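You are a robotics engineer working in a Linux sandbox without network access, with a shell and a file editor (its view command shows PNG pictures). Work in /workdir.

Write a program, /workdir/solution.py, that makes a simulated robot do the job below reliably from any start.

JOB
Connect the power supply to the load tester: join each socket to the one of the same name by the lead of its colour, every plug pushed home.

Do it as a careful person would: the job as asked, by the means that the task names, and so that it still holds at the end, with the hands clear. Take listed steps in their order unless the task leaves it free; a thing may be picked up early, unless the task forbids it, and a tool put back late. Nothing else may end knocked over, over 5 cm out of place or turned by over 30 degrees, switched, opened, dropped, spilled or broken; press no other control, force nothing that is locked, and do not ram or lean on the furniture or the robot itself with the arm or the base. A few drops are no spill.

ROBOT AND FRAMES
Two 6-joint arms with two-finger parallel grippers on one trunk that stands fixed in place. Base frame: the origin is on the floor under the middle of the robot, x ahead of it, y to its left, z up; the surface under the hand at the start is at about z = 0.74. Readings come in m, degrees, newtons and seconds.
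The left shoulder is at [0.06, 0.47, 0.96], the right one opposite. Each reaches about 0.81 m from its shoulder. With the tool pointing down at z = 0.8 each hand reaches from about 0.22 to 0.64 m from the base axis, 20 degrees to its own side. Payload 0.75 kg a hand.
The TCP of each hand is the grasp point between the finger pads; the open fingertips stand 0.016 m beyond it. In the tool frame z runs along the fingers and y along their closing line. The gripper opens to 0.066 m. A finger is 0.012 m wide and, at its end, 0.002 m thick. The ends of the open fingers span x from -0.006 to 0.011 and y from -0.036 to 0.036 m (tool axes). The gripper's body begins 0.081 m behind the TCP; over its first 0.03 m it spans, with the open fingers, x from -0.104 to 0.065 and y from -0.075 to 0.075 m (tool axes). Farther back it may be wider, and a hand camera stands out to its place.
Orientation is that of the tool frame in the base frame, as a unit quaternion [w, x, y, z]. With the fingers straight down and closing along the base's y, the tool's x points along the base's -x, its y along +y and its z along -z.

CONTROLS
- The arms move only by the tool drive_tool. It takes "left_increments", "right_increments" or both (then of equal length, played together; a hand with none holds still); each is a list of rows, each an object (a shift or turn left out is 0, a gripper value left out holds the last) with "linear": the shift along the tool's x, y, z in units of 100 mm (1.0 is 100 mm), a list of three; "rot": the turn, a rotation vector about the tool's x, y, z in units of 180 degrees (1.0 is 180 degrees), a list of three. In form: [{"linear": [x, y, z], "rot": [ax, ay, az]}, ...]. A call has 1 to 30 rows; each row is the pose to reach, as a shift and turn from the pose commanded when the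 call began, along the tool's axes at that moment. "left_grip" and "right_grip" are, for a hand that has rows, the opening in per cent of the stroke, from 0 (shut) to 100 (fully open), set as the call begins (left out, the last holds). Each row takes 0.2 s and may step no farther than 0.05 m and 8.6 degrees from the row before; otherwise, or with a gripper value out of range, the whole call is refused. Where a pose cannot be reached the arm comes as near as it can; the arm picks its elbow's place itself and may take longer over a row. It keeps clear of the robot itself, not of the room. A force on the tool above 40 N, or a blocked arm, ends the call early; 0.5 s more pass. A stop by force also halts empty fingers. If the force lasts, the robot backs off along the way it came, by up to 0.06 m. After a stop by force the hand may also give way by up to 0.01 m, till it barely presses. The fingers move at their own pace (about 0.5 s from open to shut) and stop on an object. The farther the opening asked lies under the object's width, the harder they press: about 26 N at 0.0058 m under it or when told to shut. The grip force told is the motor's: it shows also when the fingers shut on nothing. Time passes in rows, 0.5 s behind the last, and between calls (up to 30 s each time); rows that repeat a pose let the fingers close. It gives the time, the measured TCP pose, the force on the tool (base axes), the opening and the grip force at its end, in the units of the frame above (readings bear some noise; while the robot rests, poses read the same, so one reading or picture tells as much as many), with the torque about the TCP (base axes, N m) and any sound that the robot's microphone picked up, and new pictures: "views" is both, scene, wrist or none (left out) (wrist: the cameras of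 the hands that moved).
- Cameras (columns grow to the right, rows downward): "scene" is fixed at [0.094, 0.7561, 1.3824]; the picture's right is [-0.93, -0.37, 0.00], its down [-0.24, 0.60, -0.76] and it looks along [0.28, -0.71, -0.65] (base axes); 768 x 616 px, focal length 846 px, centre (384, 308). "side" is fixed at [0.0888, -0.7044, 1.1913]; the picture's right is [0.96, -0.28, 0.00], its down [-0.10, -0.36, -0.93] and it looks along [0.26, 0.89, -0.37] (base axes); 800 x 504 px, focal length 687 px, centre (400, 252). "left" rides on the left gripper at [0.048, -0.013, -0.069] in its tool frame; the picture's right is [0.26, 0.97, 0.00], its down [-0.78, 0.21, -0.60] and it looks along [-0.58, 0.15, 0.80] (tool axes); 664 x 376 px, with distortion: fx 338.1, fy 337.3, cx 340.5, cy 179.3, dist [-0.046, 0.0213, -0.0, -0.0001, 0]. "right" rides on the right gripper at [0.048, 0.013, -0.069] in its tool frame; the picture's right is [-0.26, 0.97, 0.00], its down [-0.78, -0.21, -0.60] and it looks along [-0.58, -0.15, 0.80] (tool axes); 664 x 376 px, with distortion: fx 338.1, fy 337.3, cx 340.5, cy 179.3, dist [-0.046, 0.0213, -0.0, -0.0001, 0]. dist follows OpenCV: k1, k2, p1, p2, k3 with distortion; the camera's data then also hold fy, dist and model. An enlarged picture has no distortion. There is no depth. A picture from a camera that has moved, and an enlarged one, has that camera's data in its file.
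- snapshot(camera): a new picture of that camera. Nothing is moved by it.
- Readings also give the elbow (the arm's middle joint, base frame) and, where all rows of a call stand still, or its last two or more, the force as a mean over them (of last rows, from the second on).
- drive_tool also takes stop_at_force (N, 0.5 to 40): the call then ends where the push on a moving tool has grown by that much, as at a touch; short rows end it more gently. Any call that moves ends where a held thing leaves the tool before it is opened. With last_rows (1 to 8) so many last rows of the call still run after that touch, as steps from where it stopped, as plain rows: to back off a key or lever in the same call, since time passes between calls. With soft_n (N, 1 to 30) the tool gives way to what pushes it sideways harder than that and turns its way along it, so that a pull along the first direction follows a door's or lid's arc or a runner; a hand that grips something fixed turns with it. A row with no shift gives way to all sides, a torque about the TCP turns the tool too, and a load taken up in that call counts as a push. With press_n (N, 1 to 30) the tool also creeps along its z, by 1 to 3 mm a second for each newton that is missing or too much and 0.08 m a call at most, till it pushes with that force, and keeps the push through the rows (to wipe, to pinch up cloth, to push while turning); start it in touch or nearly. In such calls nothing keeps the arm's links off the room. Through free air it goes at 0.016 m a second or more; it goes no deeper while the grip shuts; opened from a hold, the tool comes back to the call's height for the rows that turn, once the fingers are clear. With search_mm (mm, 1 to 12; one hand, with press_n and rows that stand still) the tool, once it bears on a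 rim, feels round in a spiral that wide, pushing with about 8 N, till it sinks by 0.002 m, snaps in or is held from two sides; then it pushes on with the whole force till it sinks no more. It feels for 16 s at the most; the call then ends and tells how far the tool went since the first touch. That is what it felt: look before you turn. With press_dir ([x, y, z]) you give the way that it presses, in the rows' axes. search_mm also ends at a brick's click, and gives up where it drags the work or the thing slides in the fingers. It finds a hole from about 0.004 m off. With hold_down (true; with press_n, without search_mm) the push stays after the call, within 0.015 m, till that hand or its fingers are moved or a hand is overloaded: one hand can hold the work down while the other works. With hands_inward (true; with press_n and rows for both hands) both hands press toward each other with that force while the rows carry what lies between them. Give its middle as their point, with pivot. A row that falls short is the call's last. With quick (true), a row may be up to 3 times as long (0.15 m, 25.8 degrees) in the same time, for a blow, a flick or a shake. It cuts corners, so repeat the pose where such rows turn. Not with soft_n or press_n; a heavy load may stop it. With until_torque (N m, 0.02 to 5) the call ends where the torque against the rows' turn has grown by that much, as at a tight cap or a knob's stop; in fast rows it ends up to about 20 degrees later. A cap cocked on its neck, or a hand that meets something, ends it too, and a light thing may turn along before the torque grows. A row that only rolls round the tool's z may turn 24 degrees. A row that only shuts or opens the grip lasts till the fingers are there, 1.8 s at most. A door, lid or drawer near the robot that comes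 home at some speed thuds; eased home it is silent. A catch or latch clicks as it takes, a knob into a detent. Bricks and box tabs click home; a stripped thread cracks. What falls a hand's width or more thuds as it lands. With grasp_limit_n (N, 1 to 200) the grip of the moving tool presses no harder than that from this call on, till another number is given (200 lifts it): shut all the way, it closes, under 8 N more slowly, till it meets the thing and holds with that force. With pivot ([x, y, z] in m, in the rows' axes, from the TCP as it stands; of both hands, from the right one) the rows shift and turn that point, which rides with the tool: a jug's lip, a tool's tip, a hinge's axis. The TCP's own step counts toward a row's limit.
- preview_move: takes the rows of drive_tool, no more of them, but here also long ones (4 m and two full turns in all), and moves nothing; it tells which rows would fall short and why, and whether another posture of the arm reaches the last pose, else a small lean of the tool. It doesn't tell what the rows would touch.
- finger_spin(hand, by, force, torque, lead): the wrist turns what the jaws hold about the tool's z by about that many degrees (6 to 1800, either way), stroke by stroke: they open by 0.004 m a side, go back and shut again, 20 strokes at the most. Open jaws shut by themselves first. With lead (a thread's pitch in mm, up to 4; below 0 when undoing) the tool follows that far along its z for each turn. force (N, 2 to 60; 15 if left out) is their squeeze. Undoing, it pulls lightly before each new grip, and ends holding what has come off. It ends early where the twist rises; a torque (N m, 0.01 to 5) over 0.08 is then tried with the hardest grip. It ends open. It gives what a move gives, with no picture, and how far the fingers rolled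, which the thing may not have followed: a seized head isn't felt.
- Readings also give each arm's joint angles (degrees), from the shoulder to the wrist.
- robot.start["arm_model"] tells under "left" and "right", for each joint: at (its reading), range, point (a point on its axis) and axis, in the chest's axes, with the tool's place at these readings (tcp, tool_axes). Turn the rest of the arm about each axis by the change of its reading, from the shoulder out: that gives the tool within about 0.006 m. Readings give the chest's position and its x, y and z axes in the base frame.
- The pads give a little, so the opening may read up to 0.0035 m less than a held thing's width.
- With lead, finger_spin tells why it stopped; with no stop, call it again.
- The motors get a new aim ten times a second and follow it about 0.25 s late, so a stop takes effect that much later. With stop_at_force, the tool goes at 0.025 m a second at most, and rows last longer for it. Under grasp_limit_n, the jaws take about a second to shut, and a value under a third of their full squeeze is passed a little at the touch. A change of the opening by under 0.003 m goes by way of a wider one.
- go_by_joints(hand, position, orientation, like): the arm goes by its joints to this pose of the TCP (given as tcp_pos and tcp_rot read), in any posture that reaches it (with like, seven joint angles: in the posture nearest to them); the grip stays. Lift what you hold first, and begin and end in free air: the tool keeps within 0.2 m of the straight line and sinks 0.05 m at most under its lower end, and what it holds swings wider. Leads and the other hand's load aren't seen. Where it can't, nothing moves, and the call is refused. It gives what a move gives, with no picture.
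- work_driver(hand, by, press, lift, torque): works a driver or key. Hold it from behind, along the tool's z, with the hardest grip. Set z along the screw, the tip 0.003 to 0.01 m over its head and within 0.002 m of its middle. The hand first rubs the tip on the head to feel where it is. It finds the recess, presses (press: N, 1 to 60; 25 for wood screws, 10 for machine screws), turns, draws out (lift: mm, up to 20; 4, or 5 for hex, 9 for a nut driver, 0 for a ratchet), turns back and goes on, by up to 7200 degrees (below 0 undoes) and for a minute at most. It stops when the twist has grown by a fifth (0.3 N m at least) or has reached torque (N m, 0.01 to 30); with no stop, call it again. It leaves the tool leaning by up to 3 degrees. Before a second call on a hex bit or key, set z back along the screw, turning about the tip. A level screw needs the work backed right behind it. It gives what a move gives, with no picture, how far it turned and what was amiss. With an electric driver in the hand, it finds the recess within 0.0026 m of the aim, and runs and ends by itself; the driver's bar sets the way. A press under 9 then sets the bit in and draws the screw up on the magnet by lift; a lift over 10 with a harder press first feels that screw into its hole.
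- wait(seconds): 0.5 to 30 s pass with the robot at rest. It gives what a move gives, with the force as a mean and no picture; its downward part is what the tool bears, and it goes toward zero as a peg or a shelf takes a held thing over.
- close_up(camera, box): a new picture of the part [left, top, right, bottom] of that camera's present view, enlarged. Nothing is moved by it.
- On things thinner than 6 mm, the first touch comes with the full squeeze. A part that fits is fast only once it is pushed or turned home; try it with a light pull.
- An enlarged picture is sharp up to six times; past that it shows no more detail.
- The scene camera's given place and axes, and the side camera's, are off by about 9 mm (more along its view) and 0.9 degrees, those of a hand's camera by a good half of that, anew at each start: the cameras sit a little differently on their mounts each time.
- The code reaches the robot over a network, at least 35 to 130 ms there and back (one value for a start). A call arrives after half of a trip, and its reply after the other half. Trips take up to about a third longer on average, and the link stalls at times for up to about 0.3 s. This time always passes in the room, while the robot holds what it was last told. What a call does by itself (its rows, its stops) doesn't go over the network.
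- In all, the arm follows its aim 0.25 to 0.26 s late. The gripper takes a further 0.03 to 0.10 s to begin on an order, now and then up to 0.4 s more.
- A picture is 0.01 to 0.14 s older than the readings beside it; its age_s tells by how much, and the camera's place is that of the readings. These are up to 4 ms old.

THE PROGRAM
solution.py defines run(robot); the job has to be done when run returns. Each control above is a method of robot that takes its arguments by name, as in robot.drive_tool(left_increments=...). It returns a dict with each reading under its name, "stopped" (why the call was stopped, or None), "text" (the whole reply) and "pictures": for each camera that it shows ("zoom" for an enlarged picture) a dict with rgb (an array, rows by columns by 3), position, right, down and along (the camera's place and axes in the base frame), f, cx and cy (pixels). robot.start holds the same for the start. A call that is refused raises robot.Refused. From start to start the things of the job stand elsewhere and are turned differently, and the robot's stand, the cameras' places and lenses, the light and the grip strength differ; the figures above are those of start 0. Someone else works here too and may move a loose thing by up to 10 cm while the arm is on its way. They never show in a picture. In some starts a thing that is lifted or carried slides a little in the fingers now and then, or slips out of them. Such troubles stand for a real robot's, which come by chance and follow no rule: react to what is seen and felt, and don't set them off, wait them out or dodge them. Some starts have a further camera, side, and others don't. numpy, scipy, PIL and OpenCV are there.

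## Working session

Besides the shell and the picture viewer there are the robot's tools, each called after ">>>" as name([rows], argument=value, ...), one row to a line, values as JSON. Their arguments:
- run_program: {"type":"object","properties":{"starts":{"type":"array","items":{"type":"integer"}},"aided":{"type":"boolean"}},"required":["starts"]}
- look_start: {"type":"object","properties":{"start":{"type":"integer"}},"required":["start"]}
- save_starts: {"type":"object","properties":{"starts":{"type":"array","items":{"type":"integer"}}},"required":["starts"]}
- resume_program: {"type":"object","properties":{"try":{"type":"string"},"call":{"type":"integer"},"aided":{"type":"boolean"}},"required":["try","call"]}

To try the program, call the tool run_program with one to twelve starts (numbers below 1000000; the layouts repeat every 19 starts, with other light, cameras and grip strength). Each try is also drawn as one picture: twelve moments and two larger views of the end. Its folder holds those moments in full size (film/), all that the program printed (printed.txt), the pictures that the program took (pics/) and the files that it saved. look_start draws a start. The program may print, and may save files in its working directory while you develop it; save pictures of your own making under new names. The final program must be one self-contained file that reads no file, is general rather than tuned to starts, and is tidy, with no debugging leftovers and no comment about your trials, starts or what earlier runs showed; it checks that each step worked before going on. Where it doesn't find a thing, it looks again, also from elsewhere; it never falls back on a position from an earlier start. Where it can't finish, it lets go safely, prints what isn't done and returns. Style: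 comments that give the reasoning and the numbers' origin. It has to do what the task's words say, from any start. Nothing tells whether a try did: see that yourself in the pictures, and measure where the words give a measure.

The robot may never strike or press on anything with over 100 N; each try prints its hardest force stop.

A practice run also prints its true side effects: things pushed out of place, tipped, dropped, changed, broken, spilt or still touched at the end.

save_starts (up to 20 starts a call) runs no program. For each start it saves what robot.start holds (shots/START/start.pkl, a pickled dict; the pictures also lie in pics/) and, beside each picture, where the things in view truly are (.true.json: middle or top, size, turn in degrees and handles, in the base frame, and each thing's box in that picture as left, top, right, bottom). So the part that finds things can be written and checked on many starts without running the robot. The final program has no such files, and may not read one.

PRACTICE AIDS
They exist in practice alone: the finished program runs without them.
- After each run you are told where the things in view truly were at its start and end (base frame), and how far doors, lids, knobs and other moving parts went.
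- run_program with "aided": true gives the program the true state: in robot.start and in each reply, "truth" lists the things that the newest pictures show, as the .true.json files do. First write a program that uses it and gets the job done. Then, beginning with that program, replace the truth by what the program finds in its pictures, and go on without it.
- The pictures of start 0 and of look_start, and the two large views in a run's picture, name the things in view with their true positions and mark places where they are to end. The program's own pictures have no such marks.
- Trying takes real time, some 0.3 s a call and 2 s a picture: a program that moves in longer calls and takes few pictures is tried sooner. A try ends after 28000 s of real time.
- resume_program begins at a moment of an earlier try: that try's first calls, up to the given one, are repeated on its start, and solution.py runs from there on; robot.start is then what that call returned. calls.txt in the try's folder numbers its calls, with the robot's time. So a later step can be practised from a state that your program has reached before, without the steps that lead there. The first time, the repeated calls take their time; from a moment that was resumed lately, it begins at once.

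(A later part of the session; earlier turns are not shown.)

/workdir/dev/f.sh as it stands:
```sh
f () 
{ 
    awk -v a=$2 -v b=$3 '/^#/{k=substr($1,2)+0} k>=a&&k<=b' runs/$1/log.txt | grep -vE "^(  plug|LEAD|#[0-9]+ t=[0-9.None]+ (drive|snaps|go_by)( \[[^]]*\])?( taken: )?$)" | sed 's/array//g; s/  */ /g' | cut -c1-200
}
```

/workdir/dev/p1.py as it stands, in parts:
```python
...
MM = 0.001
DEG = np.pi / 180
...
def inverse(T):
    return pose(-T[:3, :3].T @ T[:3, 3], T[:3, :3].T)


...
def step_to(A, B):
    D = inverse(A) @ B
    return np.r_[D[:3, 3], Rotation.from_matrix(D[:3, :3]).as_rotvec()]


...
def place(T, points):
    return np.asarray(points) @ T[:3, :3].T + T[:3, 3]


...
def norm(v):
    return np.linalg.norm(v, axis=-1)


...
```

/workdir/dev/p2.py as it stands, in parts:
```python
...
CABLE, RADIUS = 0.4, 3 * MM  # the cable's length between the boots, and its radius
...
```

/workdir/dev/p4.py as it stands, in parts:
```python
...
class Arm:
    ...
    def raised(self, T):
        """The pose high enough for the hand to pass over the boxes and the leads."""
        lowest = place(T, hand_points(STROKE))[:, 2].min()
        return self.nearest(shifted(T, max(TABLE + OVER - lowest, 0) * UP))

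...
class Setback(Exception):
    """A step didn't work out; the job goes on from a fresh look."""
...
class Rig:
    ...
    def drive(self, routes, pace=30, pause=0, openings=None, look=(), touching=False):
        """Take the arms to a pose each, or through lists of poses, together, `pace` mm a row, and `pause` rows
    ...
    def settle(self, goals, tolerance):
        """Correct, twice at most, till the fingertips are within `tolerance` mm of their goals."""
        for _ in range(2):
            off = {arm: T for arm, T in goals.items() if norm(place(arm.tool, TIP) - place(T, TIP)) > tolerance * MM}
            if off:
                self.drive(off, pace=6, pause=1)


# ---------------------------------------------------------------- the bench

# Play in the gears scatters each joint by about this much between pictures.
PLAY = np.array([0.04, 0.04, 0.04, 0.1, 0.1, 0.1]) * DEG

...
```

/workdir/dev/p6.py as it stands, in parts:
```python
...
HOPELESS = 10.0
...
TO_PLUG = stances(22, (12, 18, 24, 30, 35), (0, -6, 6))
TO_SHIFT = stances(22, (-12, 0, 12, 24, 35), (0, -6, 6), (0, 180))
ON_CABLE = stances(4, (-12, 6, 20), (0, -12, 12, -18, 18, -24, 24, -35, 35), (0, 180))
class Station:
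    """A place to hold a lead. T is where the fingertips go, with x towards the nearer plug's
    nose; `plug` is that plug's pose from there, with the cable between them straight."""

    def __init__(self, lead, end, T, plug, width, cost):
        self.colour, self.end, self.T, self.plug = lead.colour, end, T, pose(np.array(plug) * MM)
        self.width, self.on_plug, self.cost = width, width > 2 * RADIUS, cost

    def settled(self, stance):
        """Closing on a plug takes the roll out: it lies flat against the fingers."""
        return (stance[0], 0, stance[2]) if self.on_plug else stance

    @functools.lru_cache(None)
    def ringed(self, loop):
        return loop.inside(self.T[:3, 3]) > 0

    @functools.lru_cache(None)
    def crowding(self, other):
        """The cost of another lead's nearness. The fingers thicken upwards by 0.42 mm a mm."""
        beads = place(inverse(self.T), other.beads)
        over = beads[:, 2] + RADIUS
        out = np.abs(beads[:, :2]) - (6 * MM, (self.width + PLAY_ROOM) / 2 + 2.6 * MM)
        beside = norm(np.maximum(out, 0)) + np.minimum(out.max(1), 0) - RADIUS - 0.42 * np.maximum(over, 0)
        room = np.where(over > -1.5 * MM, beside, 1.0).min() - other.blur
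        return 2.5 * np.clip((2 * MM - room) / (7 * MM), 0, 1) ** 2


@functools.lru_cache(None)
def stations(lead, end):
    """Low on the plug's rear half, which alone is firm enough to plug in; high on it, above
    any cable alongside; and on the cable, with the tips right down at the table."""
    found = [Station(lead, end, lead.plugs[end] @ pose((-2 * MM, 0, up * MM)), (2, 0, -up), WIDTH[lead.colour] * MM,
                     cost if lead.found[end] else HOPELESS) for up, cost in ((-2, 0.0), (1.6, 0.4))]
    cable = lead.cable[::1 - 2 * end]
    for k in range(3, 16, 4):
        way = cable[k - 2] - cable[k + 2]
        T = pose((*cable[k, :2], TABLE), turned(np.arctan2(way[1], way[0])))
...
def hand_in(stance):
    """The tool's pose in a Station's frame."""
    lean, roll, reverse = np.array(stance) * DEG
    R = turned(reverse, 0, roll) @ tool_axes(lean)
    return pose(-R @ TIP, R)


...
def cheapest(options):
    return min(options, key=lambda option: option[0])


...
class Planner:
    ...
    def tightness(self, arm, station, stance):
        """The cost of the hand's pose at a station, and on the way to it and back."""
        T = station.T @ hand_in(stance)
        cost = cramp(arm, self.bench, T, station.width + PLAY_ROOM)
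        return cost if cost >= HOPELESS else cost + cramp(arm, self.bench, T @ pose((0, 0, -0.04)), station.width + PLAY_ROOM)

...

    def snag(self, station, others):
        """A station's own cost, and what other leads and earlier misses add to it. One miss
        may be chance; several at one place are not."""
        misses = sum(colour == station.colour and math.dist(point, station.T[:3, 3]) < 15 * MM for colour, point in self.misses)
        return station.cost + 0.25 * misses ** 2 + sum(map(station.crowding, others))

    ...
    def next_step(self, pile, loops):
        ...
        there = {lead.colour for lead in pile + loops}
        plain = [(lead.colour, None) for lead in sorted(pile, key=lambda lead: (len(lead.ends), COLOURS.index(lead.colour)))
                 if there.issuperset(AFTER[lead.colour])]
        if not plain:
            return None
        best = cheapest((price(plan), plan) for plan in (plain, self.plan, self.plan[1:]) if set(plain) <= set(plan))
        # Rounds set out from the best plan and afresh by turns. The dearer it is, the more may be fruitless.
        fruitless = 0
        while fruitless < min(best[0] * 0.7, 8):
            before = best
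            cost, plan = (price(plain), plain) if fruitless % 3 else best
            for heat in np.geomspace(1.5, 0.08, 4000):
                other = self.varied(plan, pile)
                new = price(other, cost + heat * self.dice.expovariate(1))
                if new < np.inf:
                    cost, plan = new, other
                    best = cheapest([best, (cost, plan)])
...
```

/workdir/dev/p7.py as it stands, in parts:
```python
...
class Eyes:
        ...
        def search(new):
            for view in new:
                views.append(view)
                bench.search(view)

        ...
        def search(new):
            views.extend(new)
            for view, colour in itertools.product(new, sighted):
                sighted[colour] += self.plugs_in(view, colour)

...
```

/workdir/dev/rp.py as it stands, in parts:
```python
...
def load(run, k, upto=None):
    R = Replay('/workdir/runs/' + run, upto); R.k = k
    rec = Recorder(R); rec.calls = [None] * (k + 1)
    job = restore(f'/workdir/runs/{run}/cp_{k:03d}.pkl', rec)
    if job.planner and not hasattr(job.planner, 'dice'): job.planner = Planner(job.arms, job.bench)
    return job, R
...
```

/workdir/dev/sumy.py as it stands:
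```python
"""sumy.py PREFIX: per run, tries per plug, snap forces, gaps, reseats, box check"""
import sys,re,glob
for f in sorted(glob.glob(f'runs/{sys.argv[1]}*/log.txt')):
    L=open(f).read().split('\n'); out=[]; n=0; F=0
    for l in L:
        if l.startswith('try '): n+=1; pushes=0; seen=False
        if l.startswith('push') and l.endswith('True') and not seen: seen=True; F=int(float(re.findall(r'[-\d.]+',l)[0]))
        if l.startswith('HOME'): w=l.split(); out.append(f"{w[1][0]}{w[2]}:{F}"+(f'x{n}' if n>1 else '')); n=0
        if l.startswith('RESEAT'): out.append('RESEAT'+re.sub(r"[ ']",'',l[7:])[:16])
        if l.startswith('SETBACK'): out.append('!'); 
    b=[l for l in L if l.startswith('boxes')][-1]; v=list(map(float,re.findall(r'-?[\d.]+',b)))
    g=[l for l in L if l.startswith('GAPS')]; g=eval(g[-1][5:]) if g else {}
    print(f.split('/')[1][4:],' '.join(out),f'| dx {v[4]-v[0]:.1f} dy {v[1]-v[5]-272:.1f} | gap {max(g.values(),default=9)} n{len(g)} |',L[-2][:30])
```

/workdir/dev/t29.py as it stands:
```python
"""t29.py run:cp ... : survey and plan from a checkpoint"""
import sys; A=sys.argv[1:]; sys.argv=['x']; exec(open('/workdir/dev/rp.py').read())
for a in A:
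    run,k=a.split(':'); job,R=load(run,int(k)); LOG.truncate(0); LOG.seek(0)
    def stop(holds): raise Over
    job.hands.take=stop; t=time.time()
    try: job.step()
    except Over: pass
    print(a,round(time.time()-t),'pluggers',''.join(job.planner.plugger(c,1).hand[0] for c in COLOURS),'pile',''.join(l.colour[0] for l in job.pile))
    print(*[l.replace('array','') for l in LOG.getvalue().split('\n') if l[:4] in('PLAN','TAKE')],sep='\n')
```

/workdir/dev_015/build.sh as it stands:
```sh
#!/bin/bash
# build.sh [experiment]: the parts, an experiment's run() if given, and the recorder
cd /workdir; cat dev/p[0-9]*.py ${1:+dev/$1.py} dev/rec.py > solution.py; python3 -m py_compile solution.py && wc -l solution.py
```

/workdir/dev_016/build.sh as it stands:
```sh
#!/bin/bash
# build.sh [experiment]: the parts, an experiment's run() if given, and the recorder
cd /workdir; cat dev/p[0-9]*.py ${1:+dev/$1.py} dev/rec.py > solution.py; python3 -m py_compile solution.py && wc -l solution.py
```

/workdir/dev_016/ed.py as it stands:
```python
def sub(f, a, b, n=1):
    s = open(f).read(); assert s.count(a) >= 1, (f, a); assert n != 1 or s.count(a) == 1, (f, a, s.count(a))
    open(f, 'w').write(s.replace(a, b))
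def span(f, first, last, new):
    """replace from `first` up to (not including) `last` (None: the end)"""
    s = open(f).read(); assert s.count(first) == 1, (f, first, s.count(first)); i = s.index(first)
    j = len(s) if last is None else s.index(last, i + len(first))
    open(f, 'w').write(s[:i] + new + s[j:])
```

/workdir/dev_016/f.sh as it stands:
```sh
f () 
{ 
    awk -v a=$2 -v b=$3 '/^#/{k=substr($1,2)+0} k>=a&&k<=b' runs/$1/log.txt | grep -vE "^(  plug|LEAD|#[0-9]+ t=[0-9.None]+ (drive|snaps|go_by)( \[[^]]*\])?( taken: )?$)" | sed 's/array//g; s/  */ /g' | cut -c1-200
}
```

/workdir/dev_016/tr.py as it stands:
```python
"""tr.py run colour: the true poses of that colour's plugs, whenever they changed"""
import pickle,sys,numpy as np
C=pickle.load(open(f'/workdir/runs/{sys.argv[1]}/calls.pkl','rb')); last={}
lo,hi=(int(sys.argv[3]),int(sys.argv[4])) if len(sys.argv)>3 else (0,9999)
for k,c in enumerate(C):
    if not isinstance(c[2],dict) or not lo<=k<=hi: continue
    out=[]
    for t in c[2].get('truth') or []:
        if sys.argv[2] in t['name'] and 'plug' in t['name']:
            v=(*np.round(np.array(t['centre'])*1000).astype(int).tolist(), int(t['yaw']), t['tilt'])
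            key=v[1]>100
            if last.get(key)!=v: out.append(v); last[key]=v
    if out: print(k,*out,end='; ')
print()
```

View /workdir/v/m.jpg

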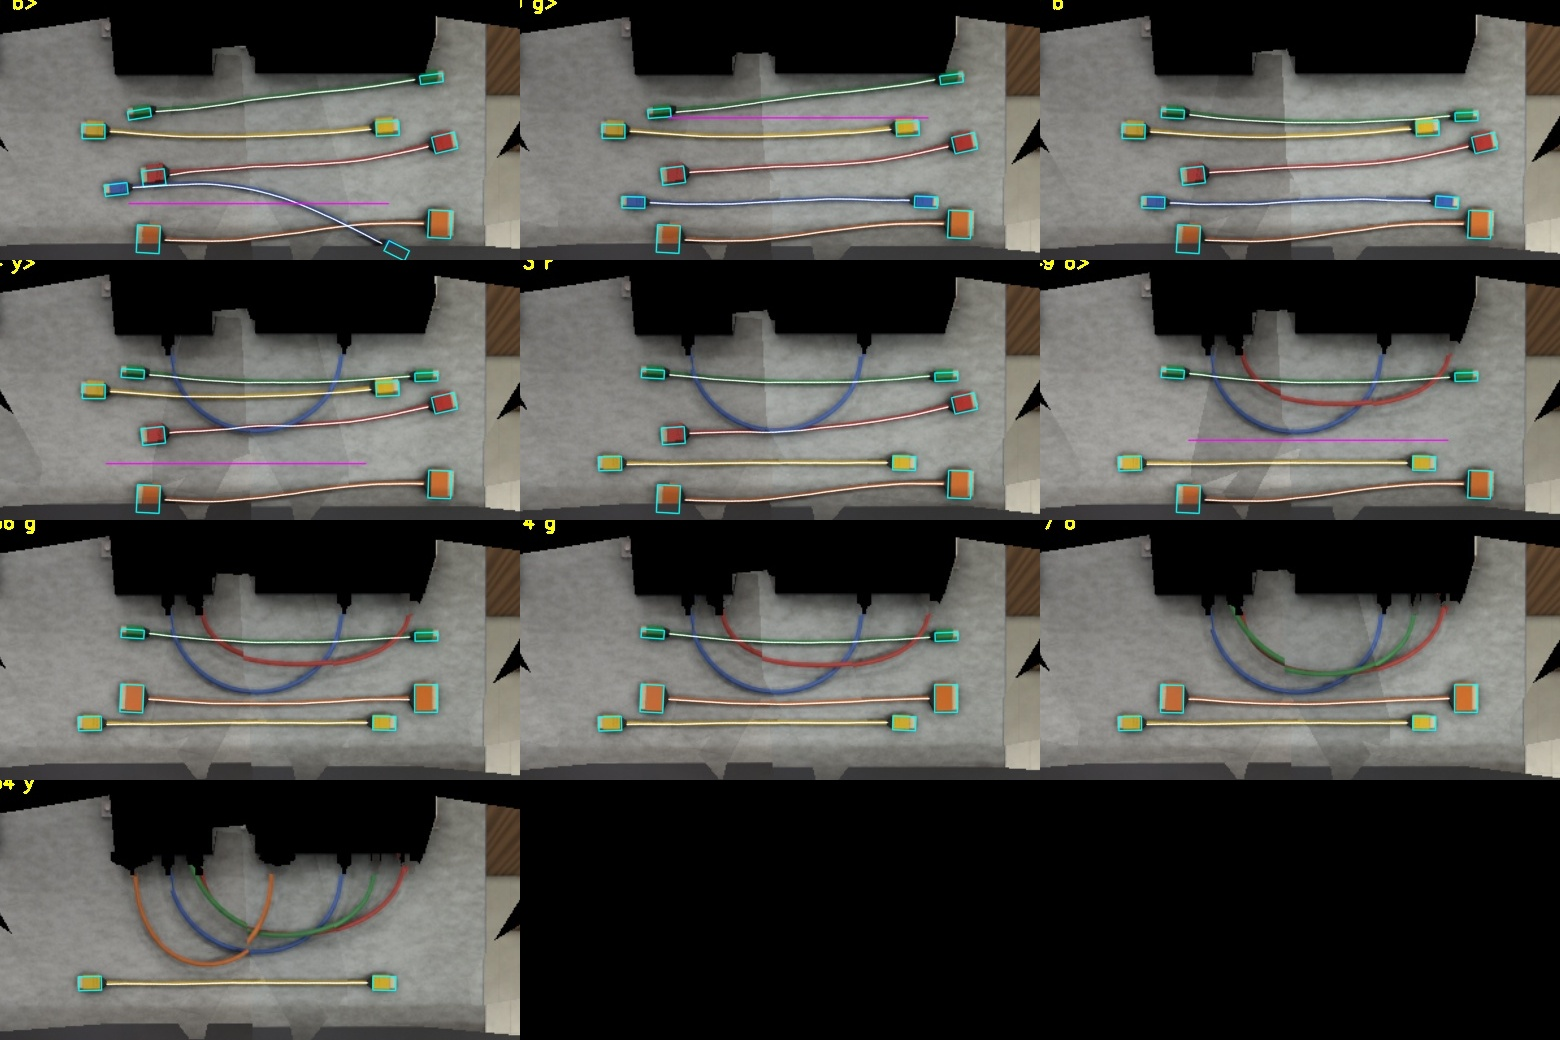

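```bash
cd /workdir; python3 - <<'E'
import glob,re,numpy as np
rows=[]
for f in sorted(glob.glob('runs/01[689]*/log.txt')+glob.glob('runs/020*/log.txt')):
    kind={}
    for l in open(f):
        if l[:1]=='#': k=l.split()[0]
        if l.startswith('TAKE'):
            for h in('left','right'):
                m=re.search(h+r"'?,? [\d.]+,? '?(plug|cable)",l)
                if m: kind[h]=m[1]
        if l.startswith('down'):
            v=np.array(list(map(float,re.findall(r'-?\d+\.\d*',l)))); h=l.split()[1]
            rows.append((np.linalg.norm(v[:3]),np.linalg.norm(v[3:6]),kind.get(h),f[5:-8],k,v[:6]))
P=[r for r in rows if r[2]=='plug']; print(len(P))
for r in sorted(P,key=lambda r:-r[0])[:8]: print(r)
for r in sorted(rows,key=lambda r:-r[1])[:5]: print(r)
E
cat > dev/jump.py <<'E'
"""jump.py PREFIX: plugs that moved while both hands were far"""
import pickle,sys,glob,numpy as np
for f in sorted(sum((glob.glob(f'runs/{p}*/calls.pkl') for p in sys.argv[1:]),[])):
    C=pickle.load(open(f,'rb')); last={}; near={}
    for k,(n,kw,r) in enumerate(C):
        if not isinstance(r,dict): continue
        if 'left_tcp_pos' in r and min(r['left_tcp_pos'][2],r['right_tcp_pos'][2])<0.772: last={}
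        cur={}
        for t in r.get('truth') or []: cur.setdefault(t['name'],[]).append(np.array(t['centre']))
        held='left_width' in r and any(r[h+'_gripper_force']>5 and r[h+'_width']>0.002 for h in('left','right'))
        if held: last={}; continue
        for name,c in cur.items():
            if name in last and len(c)==1 and 'plug' not in name and np.linalg.norm(c[0]-last[name][0])>0.012: print(f[5:-10],k,name,last[name][0],c[0])
            last[name]=c
E
python3 dev/jump.py 015 016 018 019 020
```

```text
406
(np.float64(7.778174593052023), np.float64(0.7681145747868608), 'plug', '016_start0', '#162', array([-4.9,  5.7,  2. , -0.3,  0.1, -0.7]))
(np.float64(6.037383539249433), np.float64(0.45825756949558405), 'plug', '019_start8', '#82', array([ 1.1,  3.2, -5. , -0.2,  0.4,  0.1]))
(np.float64(3.6510272527057364), np.float64(0.58309518948453), 'plug', '018_start5', '#299', array([ 1.2, -1. , -3.3, -0.5, -0. ,  0.3]))
(np.float64(3.2078029864690882), np.float64(0.4123105625617661), 'plug', '016_start10', '#200', array([-0.2,  0.1, -3.2, -0.4, -0.1, -0. ]))
(np.float64(3.125699921617557), np.float64(0.5), 'plug', '019_start2', '#220', array([ 1.8, -1.3, -2.2,  0.4,  0. , -0.3]))
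(np.float64(3.104834939252005), np.float64(0.5196152422706631), 'plug', '018_start1', '#245', array([ 0.8, -1.8, -2.4,  0.3,  0.3,  0.3]))
(np.float64(2.929163703175362), np.float64(0.58309518948453), 'plug', '016_start10', '#176', array([ 0.1, -0.4, -2.9, -0.3, -0. ,  0.5]))
(np.float64(2.7748873851023212), np.float64(0.24494897427831783), 'plug', '020_start15', '#57', array([ 0.4,  1.5, -2.3,  0.1,  0.2,  0.1]))
(np.float64(13.112208052040664), np.float64(1.3152946437965904), 'cable', '019_start0', '#63', array([-7.9, -7.4, -7.4,  1.1, -0.6, -0.4]))
(np.float64(12.184416276539471), np.float64(1.2727922061357855), 'cable', '016_start0', '#25', array([-6.1, -7.1, -7.8,  1.1, -0.5, -0.4]))
(np.float64(8.737276463521113), np.float64(1.1532562594670794), 'cable', '016_start1', '#441', array([-5.3,  2.7, -6.4, -0.6, -0.9, -0.4]))
(np.float64(11.330489839367052), np.float64(1.0488088481701516), 'cable', '018_start0', '#24', array([-6.3, -6.3, -7. ,  0.9, -0.5, -0.2]))
(np.float64(6.232174580353154), np.float64(1.03440804327886), 'cable', '018_start5', '#254', array([ 0.2,  0.6, -6.2, -0.5,  0.9, -0.1]))
019_start13 216 green test lead [ 0.359 -0.071  0.762] [ 0.347 -0.089  0.756]
```

```bash
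cd /workdir; export OMP_NUM_THREADS=1 OPENBLAS_NUM_THREADS=1; python3 - <<'E'
import sys; sys.path.insert(0,'dev')
from ed import *
sub('dev/p4.py','''            if off:
                self.drive(off, pace=6, pause=1)
''','''            if off:
                self.drive(off, pace=6, pause=1)
        for arm, T in goals.items():
            step = step_to(T, arm.tool)
            if norm(step[:3]) > 9 * MM or norm(step[3:]) > 6 * DEG:
                raise Setback(f'something holds the {arm.hand} hand back')
''')
span('dev/p6.py','''    @functools.lru_cache(None)
    def option(''','    def snag(','''    @functools.lru_cache(None)
    def twists(self, arm, station, stance):
        """The last joint's angles at a station and high above it."""
        T = station.T @ hand_in(stance)
        return [q[5] for q in map(arm.joints_for, (T, arm.raised(T))) if q is not None]

    @functools.lru_cache(None)
    def option(self, arm, station, goal, firm=False):
        """The cheapest option at a station that also lets the arm bring that to the station
        `goal`, without its last joint having to go round past its end. A firm one will do for plugging in."""
        best = np.inf, None
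        for cost, stance in TO_PLUG if firm else TO_SHIFT if station.on_plug else ON_CABLE:
            if cost >= best[0]:
                break
            first, last = (arm, station, stance), (arm, goal, station.settled(stance))
            cost += self.tightness(*first)
            if cost < min(best[0], HOPELESS):
                cost += self.tightness(*last)
            if cost < min(best[0], HOPELESS):
                cost += HOPELESS * (np.ptp(self.twists(*first) + self.twists(*last)) > np.pi)
            best = cheapest([best, (cost, stance)])
        return best[0], arm, station, best[1]

''')
sub('dev/p6.py','''        """The cost of another lead's nearness. The fingers thicken upwards by 0.42 mm a mm."""
        beads = place(inverse(self.T), other.beads)
        over = beads[:, 2] + RADIUS
''','''        """The cost of another lead's nearness. The fingers thicken upwards by 0.42 mm a mm,
        and lean back over the cable by about as much again."""
        beads = place(inverse(self.T), other.beads)
        over = beads[:, 2] + RADIUS
        beads[:, 0] += np.clip(-beads[:, 0], 0, 0.45 * np.maximum(over, 0))
''')
E
(REP=1 timeout 560 python3 dev/t33.py 018_start0:0 018_start5:0 018_start1:0 > v/a.txt 2>&1 & REP=1 timeout 560 python3 dev/t33.py 018_start4:0 018_start2:0 018_start6:0 > v/b.txt 2>&1; wait); cat v/a.txt v/b.txt; python3 dev/t29.py 020_start15:18 020_start17:163
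```

```text
018_start0:0 138s obryg lrrrr 10.32: r> 1.0, b> 1.2, g> 3.5, y> 1.9, r 0.0, b 0.0, o> 1.8, g 0.3, o 0.1, y 0.6
018_start5:0 40s obryg rrrrr 8.48: g> 1.5, r 0.1, b 0.1, o> 1.7, g> 1.5, o 0.2, y 3.3, g 0.0
018_start1:0 57s obryg lrrrr 5.50: o> 1.0, y> 1.1, g> 2.7, r 0.0, b 0.0, g 0.5, o 0.2, y 0.0
018_start4:0 112s ogbyr lrrrr 9.34: y> 3.0, o> 1.2, g> 1.5, r 0.0, o 0.8, y> 1.3, b 1.5, g 0.0, y 0.0
018_start2:0 53s orbyg lrrrr 5.87: b> 1.4, y> 1.8, g> 1.7, b 0.0, r 0.3, o 0.5, g 0.0, y 0.0
018_start6:0 58s obryg rrrrr 4.90: y> 1.1, g> 1.1, r> 1.4, r 0.0, b 0.1, g 0.3, o 0.6, y 0.3Traceback (most recent call last):
  File "/workdir/dev/t29.py", line 4, in <module>
    run,k=a.split(':'); job,R=load(run,int(k)); LOG.truncate(0); LOG.seek(0)
                              ~~~~^^^^^^^^^^^^
  File "<string>", line 13, in load
  File "/workdir/dev/rec.py", line 61, in restore
    return Loader(open(path, 'rb')).load()
                  ~~~~^^^^^^^^^^^^
FileNotFoundError: [Errno 2] No such file or directory: '/workdir/runs/020_start15/cp_018.pkl'
```

```bash
cd /workdir; export OMP_NUM_THREADS=1 OPENBLAS_NUM_THREADS=1; sed -i 's/while fruitless < min(best\[0\] \* 0.7, 8):/while fruitless < min(1.5 * best[0], 12):/' dev/p6.py; ls runs/020_start15/cp_0[0-3]* runs/020_start17/cp_1[56]*; (python3 dev/t29.py 020_start17:$(ls runs/020_start17/cp_1[56]* | tail -1 | grep -oP '\d+(?=.pkl)') 020_start22:$(ls runs/020_start22/cp_2[34]* | head -1 | grep -oP '\d+(?=.pkl)') > v/a.txt 2>&1 & REP=1 python3 dev/t33.py 020_start15:0 018_start5:0 > v/b.txt 2>&1; wait); cat v/a.txt v/b.txt; bash dev/build.sh
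```

```text
runs/020_start15/cp_000.pkl
runs/020_start15/cp_028.pkl
runs/020_start17/cp_162.pkl
020_start17:162 17 pluggers rrrrr pile oyg
PLAN g 3.13 g o y None
TAKE left 0.12 plug [2. 0. 2.] (12, -6, 0) right 2.50 plug [2. 0. 2.] (24, 0, 0)
020_start22:238 21 pluggers rrrrr pile oy
PLAN o> 1.55 o> o y [307.  238.6]
TAKE left 0.04 plug [2. 0. 2.] (12, 0, 0) right 0.37 cable [36.   0.   6.5] (6, -18, 0)
Traceback (most recent call last):
  File "/workdir/dev/t33.py", line 11, in <module>
    job.rig.note(R.full(R.k))
    ~~~~~~~~~~~~^^^^^^^^^^^^^
  File "/workdir/dev/p4.py", line 170, in note
    arm.note(reply)
    ~~~~~~~~^^^^^^^
  File "/workdir/dev/p4.py", line 44, in note
    self.read = read_pose(reply, self.hand)
                ~~~~~~~~~^^^^^^^^^^^^^^^^^^
  File "/workdir/dev/p4.py", line 16, in read_pose
    w, *xyz = reply[hand + '_tcp_rot']
              ~~~~~^^^^^^^^^^^^^^^^^^^
KeyError: 'left_tcp_rot'
2193 solution.py
```

>>> run_program(starts=[20,24,26,28,29,31], aided=true)

```text
start 20: the program ran to its end; ended at 799 s after 309 calls; force stops 0; side effects: none; picture: runs/021_start20/film.png
truly, at the start (base frame, m): orange test lead middle [0.274, 0.041, 0.744]; orange block plug middle [0.262, 0.261, 0.746], turned 3.0 degrees; orange block plug middle [0.287, -0.18, 0.746], turned -177.0 degrees; blue test lead middle [0.334, 0.017, 0.744]; blue block plug middle [0.322, 0.238, 0.746], turned 3.0 degrees; blue block plug middle [0.347, -0.203, 0.746], turned -177.0 degrees; red test lead middle [0.38, -0.024, 0.744]; red block plug middle [0.37, 0.197, 0.746], turned 3.0 degrees; red block plug middle [0.39, -0.245, 0.746], turned -177.0 degrees; yellow test lead middle [0.445, 0.134, 0.744]; yellow block plug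 middle [0.458, 0.354, 0.746], turned -4.0 degrees; yellow block plug middle [0.431, -0.087, 0.746], turned 176.0 degrees; green test lead middle [0.507, 0.023, 0.744]; green block plug middle [0.509, 0.244, 0.746], turned -1.0 degrees; green block plug middle [0.505, -0.198, 0.746], turned 179.0 degrees
truly, at the end (base frame, m): orange test lead middle [0.401, 0.132, 0.761]; orange block plug middle [0.507, 0.241, 0.767], turned -90.0 degrees; orange block plug middle [0.507, 0.023, 0.769], turned -90.0 degrees; blue test lead middle [0.412, 0.054, 0.754]; blue block plug middle [0.507, 0.189, 0.766], turned -90.0 degrees; blue block plug middle [0.507, -0.081, 0.768], turned -90.0 degrees; red test lead middle [0.428, -0.017, 0.755]; red block plug middle [0.507, 0.143, 0.766], turned -89.0 degrees; red block plug middle [0.507, -0.177, 0.768], turned -90.0 degrees; yellow test lead middle [0.406, 0.089, 0.774]; yellow block plug middle [0.507, 0.209, 0.802], turned -90.0 degrees; yellow block plug middle [0.507, -0.033, 0.768], turned -90.0 degrees; green test lead middle [0.419, 0.02, 0.769]; green block plug middle [0.507, 0.165, 0.802], turned -90.0 degrees; green block plug middle [0.507, -0.127, 0.768], turned -91.0 degrees; five key cap middle [0.592, 0.488, 0.754], turned -90.0 degrees
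All ten plugs are home.
o>@20 y>@36 g>@54 g>@71 r@91 b@130 g@168 o@208 o+@240 y@267 t 799.0

start 24: the program ran to its end; ended at 718 s after 282 calls; force stops 0; side effects: none; picture: runs/021_start24/film.png
truly, at the start (base frame, m): orange test lead middle [0.229, 0.083, 0.744]; orange block plug middle [0.232, 0.304, 0.746], turned -1.0 degrees; orange block plug middle [0.226, -0.138, 0.746], turned 179.0 degrees; blue test lead middle [0.3, 0.12, 0.744]; blue block plug middle [0.318, 0.34, 0.746], turned -4.0 degrees; blue block plug middle [0.275, -0.1, 0.746], turned 171.0 degrees; red test lead middle [0.309, -0.015, 0.744]; red block plug middle [0.333, 0.205, 0.746], turned -7.0 degrees; red block plug middle [0.278, -0.233, 0.746], turned 169.0 degrees; yellow test lead middle [0.379, 0.109, 0.744]; yellow block plug middle [0.406, 0.328, 0.746], turned -7.0 degrees; yellow block plug middle [0.352, -0.111, 0.746], turned 173.0 degrees; green test lead middle [0.425, 0.031, 0.744]; green block plug middle [0.436, 0.252, 0.746], turned -3.0 degrees; green block plug middle [0.413, -0.189, 0.746], turned 177.0 degrees; one key cap middle [0.5, 0.488, 0.754], turned -90.0 degrees
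truly, at the end (base frame, m): orange test lead middle [0.351, 0.132, 0.755]; orange block plug middle [0.457, 0.241, 0.767], turned -90.0 degrees; orange block plug middle [0.457, 0.023, 0.768], turned -90.0 degrees; blue test lead middle [0.362, 0.054, 0.754]; blue block plug middle [0.457, 0.189, 0.766], turned -89.0 degrees; blue block plug middle [0.457, -0.081, 0.768], turned -90.0 degrees; red test lead middle [0.377, -0.016, 0.762]; red block plug middle [0.457, 0.143, 0.766], turned -89.0 degrees; red block plug middle [0.457, -0.177, 0.768], turned -91.0 degrees; yellow test lead middle [0.357, 0.09, 0.769]; yellow block plug middle [0.457, 0.209, 0.802], turned -90.0 degrees; yellow block plug middle [0.457, -0.033, 0.768], turned -90.0 degrees; green test lead middle [0.368, 0.019, 0.776]; green block plug middle [0.457, 0.165, 0.802], turned -90.0 degrees; green block plug middle [0.457, -0.127, 0.768], turned -90.0 degrees; one key cap middle [0.5, 0.488, 0.754], turned -90.0 degrees
All ten plugs are home.
g>@20 b@38 r>@73 o>@93 o@109 g>@145 y@166 r@207 g@243 t 717.9

start 26: the program ran to its end; ended at 998 s after 389 calls; force stops 0; side effects: none; picture: runs/021_start26/film.png
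truly, at the start (base frame, m): orange test lead middle [0.273, 0.11, 0.744]; orange block plug middle [0.278, 0.331, 0.746], turned -1.0 degrees; orange block plug middle [0.269, -0.111, 0.746], turned 179.0 degrees; blue test lead middle [0.366, 0.192, 0.744]; blue block plug middle [0.38, 0.412, 0.746], turned -7.0 degrees; blue block plug middle [0.36, -0.029, 0.746], turned 177.0 degrees; red test lead middle [0.406, 0.072, 0.744]; red block plug middle [0.44, 0.289, 0.751], turned -15.0 degrees; red block plug middle [0.407, -0.148, 0.746], turned -175.0 degrees; yellow test lead middle [0.427, 0.19, 0.744]; yellow block plug middle [0.438, 0.411, 0.746], turned -3.0 degrees; yellow block plug middle [0.418, -0.031, 0.746], turned 178.0 degrees; green test lead middle [0.495, 0.094, 0.744]; green block plug middle [0.486, 0.315, 0.746], turned 2.0 degrees; green block plug middle [0.503, -0.127, 0.746], turned -178.0 degrees; one key cap middle [0.55, 0.588, 0.754], turned -90.0 degrees
truly, at the end (base frame, m): orange test lead middle [0.402, 0.232, 0.754]; orange block plug middle [0.507, 0.341, 0.766], turned -90.0 degrees; orange block plug middle [0.507, 0.123, 0.768], turned -90.0 degrees; blue test lead middle [0.411, 0.154, 0.757]; blue block plug middle [0.507, 0.289, 0.766], turned -90.0 degrees; blue block plug middle [0.507, 0.019, 0.768], turned -90.0 degrees; red test lead middle [0.426, 0.083, 0.762]; red block plug middle [0.507, 0.243, 0.766], turned -89.0 degrees; red block plug middle [0.507, -0.077, 0.768], turned -91.0 degrees; yellow test lead middle [0.406, 0.19, 0.771]; yellow block plug middle [0.507, 0.309, 0.802], turned -90.0 degrees; yellow block plug middle [0.507, 0.067, 0.768], turned -91.0 degrees; green test lead middle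 [0.417, 0.119, 0.775]; green block plug middle [0.507, 0.265, 0.801], turned -89.0 degrees; green block plug middle [0.507, -0.027, 0.768], turned -90.0 degrees; one key cap middle [0.55, 0.588, 0.754], turned -90.0 degrees
Setback: the right hand has no proper hold on the blue lead.
Setback: the left hand has no proper hold on the red lead.
All ten plugs are home.
r>@21 g>@40 o@59 o+@92 g>@119 b@139 !147 b@157 b+@188 y@216 y+@252 r@281 !291 r@301 g@340 t 998.4

start 28: the program ran to its end; ended at 848 s after 327 calls; force stops 0; side effects: none; picture: runs/021_start28/film.png
truly, at the start (base frame, m): orange test lead middle [0.247, 0.028, 0.744]; orange block plug middle [0.245, 0.249, 0.746], turned 0.0 degrees; orange block plug middle [0.249, -0.193, 0.746], turned -180.0 degrees; blue test lead middle [0.278, 0.106, 0.744]; blue block plug middle [0.269, 0.327, 0.746], turned 2.0 degrees; blue block plug middle [0.288, -0.114, 0.746], turned -178.0 degrees; red test lead middle [0.325, -0.024, 0.744]; red block plug middle [0.343, 0.196, 0.746], turned -5.0 degrees; red block plug middle [0.306, -0.244, 0.746], turned 175.0 degrees; yellow test lead middle [0.391, 0.127, 0.744]; yellow block plug middle [0.405, 0.348, 0.746], turned -4.0 degrees; yellow block plug middle [0.385, -0.094, 0.746], turned 178.0 degrees; green test lead middle [0.411, -0.003, 0.744]; green block plug middle [0.419, 0.218, 0.747], turned 86.0 degrees; green block plug middle [0.419, -0.223, 0.747], turned 92.0 degrees
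truly, at the end (base frame, m): orange test lead middle [0.351, 0.131, 0.757]; orange block plug middle [0.457, 0.241, 0.765], turned -90.0 degrees; orange block plug middle [0.457, 0.023, 0.769], turned -90.0 degrees; blue test lead middle [0.362, 0.054, 0.753]; blue block plug middle [0.457, 0.189, 0.766], turned -90.0 degrees; blue block plug middle [0.457, -0.081, 0.768], turned -90.0 degrees; red test lead middle [0.378, -0.017, 0.755]; red block plug middle [0.457, 0.143, 0.766], turned -89.0 degrees; red block plug middle [0.457, -0.177, 0.768], turned -90.0 degrees; yellow test lead middle [0.356, 0.089, 0.773]; yellow block plug middle [0.457, 0.209, 0.802], turned -90.0 degrees; yellow block plug middle [0.457, -0.033, 0.768], turned -90.0 degrees; green test lead middle [0.371, 0.021, 0.77]; green block plug middle [0.457, 0.165, 0.802], turned -14.0 degrees; green block plug middle [0.457, -0.127, 0.768], turned 130.0 degrees; one key cap middle [0.5, 0.488, 0.754], turned -90.0 degrees
Setback: the right hand has no proper hold on the red lead.
Setback: stopped in row 5 (right hand): the arm was blocked; the commanded pose is now the measured one.
All ten plugs are home.
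r>@21 !28 r>@38 y>@54 g>@72 r@88 b@126 g@161 o@203 !242 o+@258 y@283 t 848.0

start 29: the program ran to its end; ended at 728 s after 288 calls; force stops 0; side effects: none; picture: runs/021_start29/film.png
truly, at the start (base frame, m): orange test lead middle [0.233, -0.032, 0.744]; orange block plug middle [0.223, 0.189, 0.746], turned 2.0 degrees; orange block plug middle [0.242, -0.253, 0.746], turned -178.0 degrees; blue test lead middle [0.286, 0.109, 0.744]; blue block plug middle [0.271, 0.329, 0.746], turned 4.0 degrees; blue block plug middle [0.3, -0.112, 0.746], turned -176.0 degrees; red test lead middle [0.321, -0.019, 0.744]; red block plug middle [0.327, 0.202, 0.746], turned -2.0 degrees; red block plug middle [0.315, -0.239, 0.746], turned 178.0 degrees; yellow test lead middle [0.446, 0.08, 0.744]; yellow block plug middle [0.443, 0.301, 0.746], turned 1.0 degrees; yellow block plug middle [0.449, -0.141, 0.746], turned -179.0 degrees; green test lead middle [0.416, -0.003, 0.744]; green block plug middle [0.408, 0.218, 0.746], turned 2.0 degrees; green block plug middle [0.423, -0.224, 0.746], turned -178.0 degrees
truly, at the end (base frame, m): orange test lead middle [0.35, 0.133, 0.76]; orange block plug middle [0.456, 0.241, 0.766], turned -90.0 degrees; orange block plug middle [0.456, 0.023, 0.769], turned -91.0 degrees; blue test lead middle [0.362, 0.054, 0.754]; blue block plug middle [0.457, 0.189, 0.766], turned -90.0 degrees; blue block plug middle [0.457, -0.081, 0.768], turned -90.0 degrees; red test lead middle [0.378, -0.018, 0.754]; red block plug middle [0.457, 0.143, 0.766], turned -89.0 degrees; red block plug middle [0.457, -0.177, 0.768], turned -90.0 degrees; yellow test lead middle [0.356, 0.088, 0.774]; yellow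 block plug middle [0.457, 0.209, 0.802], turned -90.0 degrees; yellow block plug middle [0.457, -0.033, 0.768], turned -90.0 degrees; green test lead middle [0.369, 0.02, 0.768]; green block plug middle [0.457, 0.165, 0.802], turned -88.0 degrees; green block plug middle [0.457, -0.127, 0.768], turned -90.0 degrees; one key cap middle [0.5, 0.488, 0.754], turned -90.0 degrees
All ten plugs are home.
r>@21 y>@38 g>@57 r@74 b@111 o>@150 g@166 o@206 y@246 t 727.5

start 31: the program ran to its end; ended at 859 s after 342 calls; force stops 0; side effects: none; picture: runs/021_start31/film.png
truly, at the start (base frame, m): orange test lead middle [0.273, 0.053, 0.744]; orange block plug middle [0.284, 0.274, 0.746], turned -3.0 degrees; orange block plug middle [0.261, -0.167, 0.746], turned 177.0 degrees; blue test lead middle [0.373, 0.124, 0.744]; blue block plug middle [0.383, 0.344, 0.746], turned -3.0 degrees; blue block plug middle [0.369, -0.097, 0.746], turned -179.0 degrees; red test lead middle [0.351, 0.029, 0.744]; red block plug middle [0.362, 0.25, 0.746], turned -2.0 degrees; red block plug middle [0.348, -0.192, 0.746], turned -177.0 degrees; yellow test lead middle [0.51, 0.163, 0.744]; yellow block plug middle [0.515, 0.384, 0.746], turned -1.0 degrees; yellow block plug middle [0.505, -0.058, 0.746], turned 179.0 degrees; green test lead middle [0.448, 0.097, 0.744]; green block plug middle [0.452, 0.318, 0.746], turned -1.0 degrees; green block plug middle [0.444, -0.124, 0.746], turned 179.0 degrees; one key cap middle [0.55, 0.538, 0.754], turned -90.0 degrees
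truly, at the end (base frame, m): orange test lead middle [0.401, 0.181, 0.76]; orange block plug middle [0.507, 0.291, 0.766], turned -90.0 degrees; orange block plug middle [0.507, 0.073, 0.769], turned -90.0 degrees; blue test lead middle [0.412, 0.104, 0.753]; blue block plug middle [0.507, 0.239, 0.766], turned -90.0 degrees; blue block plug middle [0.507, -0.031, 0.768], turned -90.0 degrees; red test lead middle [0.429, 0.033, 0.755]; red block plug middle [0.507, 0.193, 0.766], turned -90.0 degrees; red block plug middle [0.507, -0.127, 0.768], turned -90.0 degrees; yellow test lead middle [0.406, 0.139, 0.773]; yellow block plug middle [0.507, 0.259, 0.802], turned -90.0 degrees; yellow block plug middle [0.507, 0.017, 0.768], turned -90.0 degrees; green test lead middle [0.419, 0.07, 0.768]; green block plug middle [0.507, 0.215, 0.802], turned -89.0 degrees; green block plug middle [0.507, -0.077, 0.768], turned -91.0 degrees; one key cap middle [0.55, 0.538, 0.754], turned -90.0 degrees
Setback: the left hand has no proper hold on the yellow lead.
Setback: stopped in row 4 (right hand): the held thing left the tool; the commanded pose is now the measured one.
All ten plugs are home.
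g>@21 r>@39 y>@58 !69 y>@80 !88 y>@97 r@114 b@154 g@193 o@243 o+@274 y@302 t 858.6
```

```bash
cd /workdir; source dev/f.sh; python3 dev/sumy.py 021; python3 dev/dist.py 021_start{20,24,26,28,29,31}; f 021_start28 203 258 | grep -v "^inspect\|stops so far\|^refit" | cut -c1-150;  python3 dev/tr.py 021_start29 orange 215 290; f 021_start29 218 243 | grep  "^push\|HOME\|try" | cut -c1-150; grep GAPS runs/021_start29/log.txt | tail -1
```

```text
start20 r0:13 r1:11 b0:13 b1:13 g0:11 g1:11 o0:11 o1:13 y0:11 y1:13 | dx 0.3 dy -0.8 | gap 0.6 n10 | real 1621s, in calls 964s, cal
start24 b0:11 b1:11 o0:13 o1:11 y0:13 y1:13 r0:11 r1:11 g0:11 g1:11 | dx -0.3 dy -1.1 | gap 1.2 n10 | real 1527s, in calls 887s, cal
start26 o0:13 o1:13 ! b0:13 b1:13 y0:11 y1:11 ! r0:11 r1:11 g0:11 g1:11x2 | dx -3.0 dy -0.2 | gap 1.4 n10 | real 1949s, in calls 1214s, ca
start28 ! r0:11 r1:13 b0:11 b1:11 g0:11 g1:15 o0:23 ! o1:11x2 y0:13 y1:13 | dx 0.0 dy -0.5 | gap 1.4 n10 | real 1654s, in calls 1036s, ca
start29 r0:13 r1:11 b0:11 b1:13 g0:11 g1:11 o0:13 o1:15 y0:13 y1:11 | dx 1.7 dy -0.5 | gap 0.9 n10 | real 1587s, in calls 904s, cal
start31 ! ! r0:15 r1:11 b0:11 b1:13 g0:11x2 g1:11 o0:11 o1:11 y0:11 y1:9 | dx -1.9 dy 0.1 | gap 0.6 n10 | real 1619s, in calls 1057s, ca
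021_start20
021_start24
   b0 65:b/try+3=1
021_start26
   y1 323:r/try+5=-1
021_start28
021_start29
   r0 95:r/HOME+1=1
   g0 190:g/HOME+1=1
021_start31
   g0 227:g/HOME+1=1
PLAN o 1.4 o y None
TAKE left 0.38 plug [2. 0. 2.] (18, 6, 0) right 0.27 plug [2. 0. 2.] (30, -6, 0)
down left [ 1.5 -0.1 -1.2 0.2 0.2 -0.2] [250.2 244.5 744.2] [-0.3 -1.3 13.7]
down right [ 0.6 -0.1 -2.4 -0.3 0. 0.4] [ 252.3 -190.2 744.9] [ 2.7 4. 12.5]
shut left 41.8 [ 1. 1.5 -0.6 -6. -0.2 0. ]
shut right 41.8 [ 1.5 -1.1 -1.8 5.8 -0.2 0. ]
held left 52 139 [-0. 0.1 -0.7 -0.5 2. 0.4] tip [-3. -0.1 -0.8] lean 19.8
socket 59 62 [-1.1 -0.8 0. -0. 0.1 0.1]
nose [-17.7 1.5 1.2]
held left 43 139 [-0.2 0. -0.5 -0.6 1.9 0.2] tip [-2.8 -0. -1. ] lean 19.6
socket 55 56 [-1.6 -0.8 -0.3 0. 0.2 0.1]
nose [-6.7 0.3 2.8]
try orange 0 0.4 2.0 [-2.5 0.1 2.5]
push [7 0 0] [0.6 0.4 1.6] [-10.1 1.1 1.9] False
push [9. 0. 0.] [1.1 0.6 0.4] [-10.4 1.1 4.9] False
push [11. 0. 0.] [ 1.4 0.6 -0.3] [-20.3 2.8 6.3] False
push [13. 0. 0.] [ 1.7 0.5 -1. ] [-21.1 4.6 7.6] False
push [15. 0. 0.] [ 2.3 0.3 -1.9] [-23.3 2.5 6.5] False
push [17. 0. 0.] [ 3.3 -0.2 -2.7] [-21.5 1.7 5.1] False
push [19. 0. 0.] [ 4.1 -0.4 -3.5] [-22.3 1.1 4.6] False
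push [21. 0. 0.] [ 9.7 -0.4 -3.7] [-16.7 -0.2 0.1] False
#227 t=622.7 drive heard: snap
push [23. 0. 0.] [12. -0. -4.] [-26.5 1. 4.2] True
push [26 0 0] [12.9 0. -3.9] [-31.9 4.5 8.6] True
push [0 0 0] [12.6 0.2 -3.5] [-6.6 1.7 7.3] True
HOME orange 0 left 0.4 2.0 [12.6 0.2 -3.5]
held right 68 137 [-0.1 0.2 -0.1 0.5 -0.4 0.2] tip [-3.4 -0.2 -0. ] lean 29.4
socket 48 48 [-0.5 -0.2 0.8 0. 0. -0.1]
nose [-17.8 -0.5 -0.6]
held right 65 138 [ 0.1 -0. 0.1 0.5 -0.1 0. ] tip [-3.5 -0.1 -0.1] lean 29.3
socket 43 43 [-1.1 -0.4 0.7 0. 0.1 -0.2]
nose [-6.6 -1.4 1.9]
try orange 1 -0.4 2.0 [-1.1 -1. 2.1]
push [7 0 0] [ 0.4 -1.1 0.6] [-8.1 -2.6 1. ] False
push [9. 0. 0.] [ 0.8 -0.6 0.6] [-7.1 5.2 -1.4] False
push [11. 0. 0.] [1.3 0.2 0.2] [-13.7 -0.2 4. ] False
push [13. 0. 0.] [1.7 0.3 0. ] [-18. -5.3 3. ] False
push [15. 0. 0.] [ 1.8 0.5 -0.7] [-12.6 3.6 1.2] False
push [17. 0. 0.] [ 2.3 1.2 -1.5] [-22. -6.9 5.5] False
#242 t=647.0 drive stopped: stopped in row 5 (right hand): the arm was blocked; the commanded pose is now the measured one
SETBACK stopped in row 5 (right hand): the arm was blocked; the commanded pose is now the measured one
GAPS {}
PLAN o+ 0.95 o y None
TAKE right 0.20 plug [2. 0. 2.] (30, 0, 0)
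215 (280, 301, 846, -5, 90) (277, -131, 845, -175, 91); 216 (413, 244, 842, -90, 88) (413, 23, 842, -90, 90); 217 (426, 241, 765, -90, 89) (425, 23, 765, -90, 89); 218 (431, 243, 768, -90, 89); 219 (440, 242, 769, -90, 90) (426, 23, 765, -90, 89); 220 (443, 240, 768, -91, 89); 221 (446, 241, 769, -91, 88); 222 (450, 242, 767, -91, 86); 223 (452, 242, 767, -92, 86) (426, 23, 765, -90, 90); 224 (455, 242, 767, -92, 87); 225 (456, 242, 767, -92, 87) (426, 24, 765, -90, 90); 226 (456, 242, 767, -92, 88); 227 (456, 241, 767, -91, 88); 230 (428, 22, 766, -90, 89); 231 (440, 21, 769, -91, 88); 232 (443, 22, 769, -92, 88); 233 (446, 22, 769, -92, 88); 234 (449, 22, 769, -91, 88); 235 (452, 23, 769, -91, 88); 236 (453, 24, 769, -91, 88); 237 (454, 24, 769, -91, 88); 238 (457, 23, 769, -91, 88); 241 (456, 23, 769, -91, 88); 258 (456, 241, 767, -90, 88); 275 (456, 241, 766, -90, 88); 
try orange 0 0.4 2.0 [-1.2 0.4 2.5]
push [7 0 0] [2.2 1.2 1.3] [-6.1 -0.6 -2.2] False
push [9. 0. 0.] [4.2 1. 1.1] [-10.3 1.9 0.8] False
push [11. 0. 0.] [7.2 1. 0.6] [-12. -0.4 0.7] False
push [13. 0. 0.] [8.9 1.4 0.3] [-16.1 2.1 4. ] True
push [16 0 0] [9.2 1.6 0.1] [-19.5 0.5 4.5] True
push [0 0 0] [ 9.2 0.8 -0.3] [-3.9 1. 4.3] True
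HOME orange 0 left 0.4 2.0 [ 9.2 0.8 -0.3]
try orange 1 -0.4 2.0 [-1.6 -0.8 1.3]
push [7 0 0] [ 1.3 -0.5 2. ] [-8.5 -3.9 0.5] False
push [9. 0. 0.] [3.9 0.5 1.9] [-10.6 -2.2 -0.4] False
push [11. 0. 0.] [4.5 0.7 1.9] [-13.7 -4.6 3. ] False
push [13. 0. 0.] [6.1 0.5 1.9] [-15. -5.2 1.4] False
push [15. 0. 0.] [8.6 0.4 1.6] [-19.2 -6.7 3.2] True
push [18 0 0] [8.7 0.4 1.6] [-21.7 -6.8 3. ] True
push [0 0 0] [8.4 0.6 1.7] [ 4.6 6.3 -2.4] True
HOME orange 1 right -0.4 2.0 [8.4 0.6 1.7]
GAPS {'b0': 0.1, 'b1': 0.1, 'g0': 0.9, 'g1': 0.2, 'o0': 0.6, 'o1': 0.4, 'r0': 0.4, 'r1': 0.3, 'y0': 0.3, 'y1': 0.1}
```

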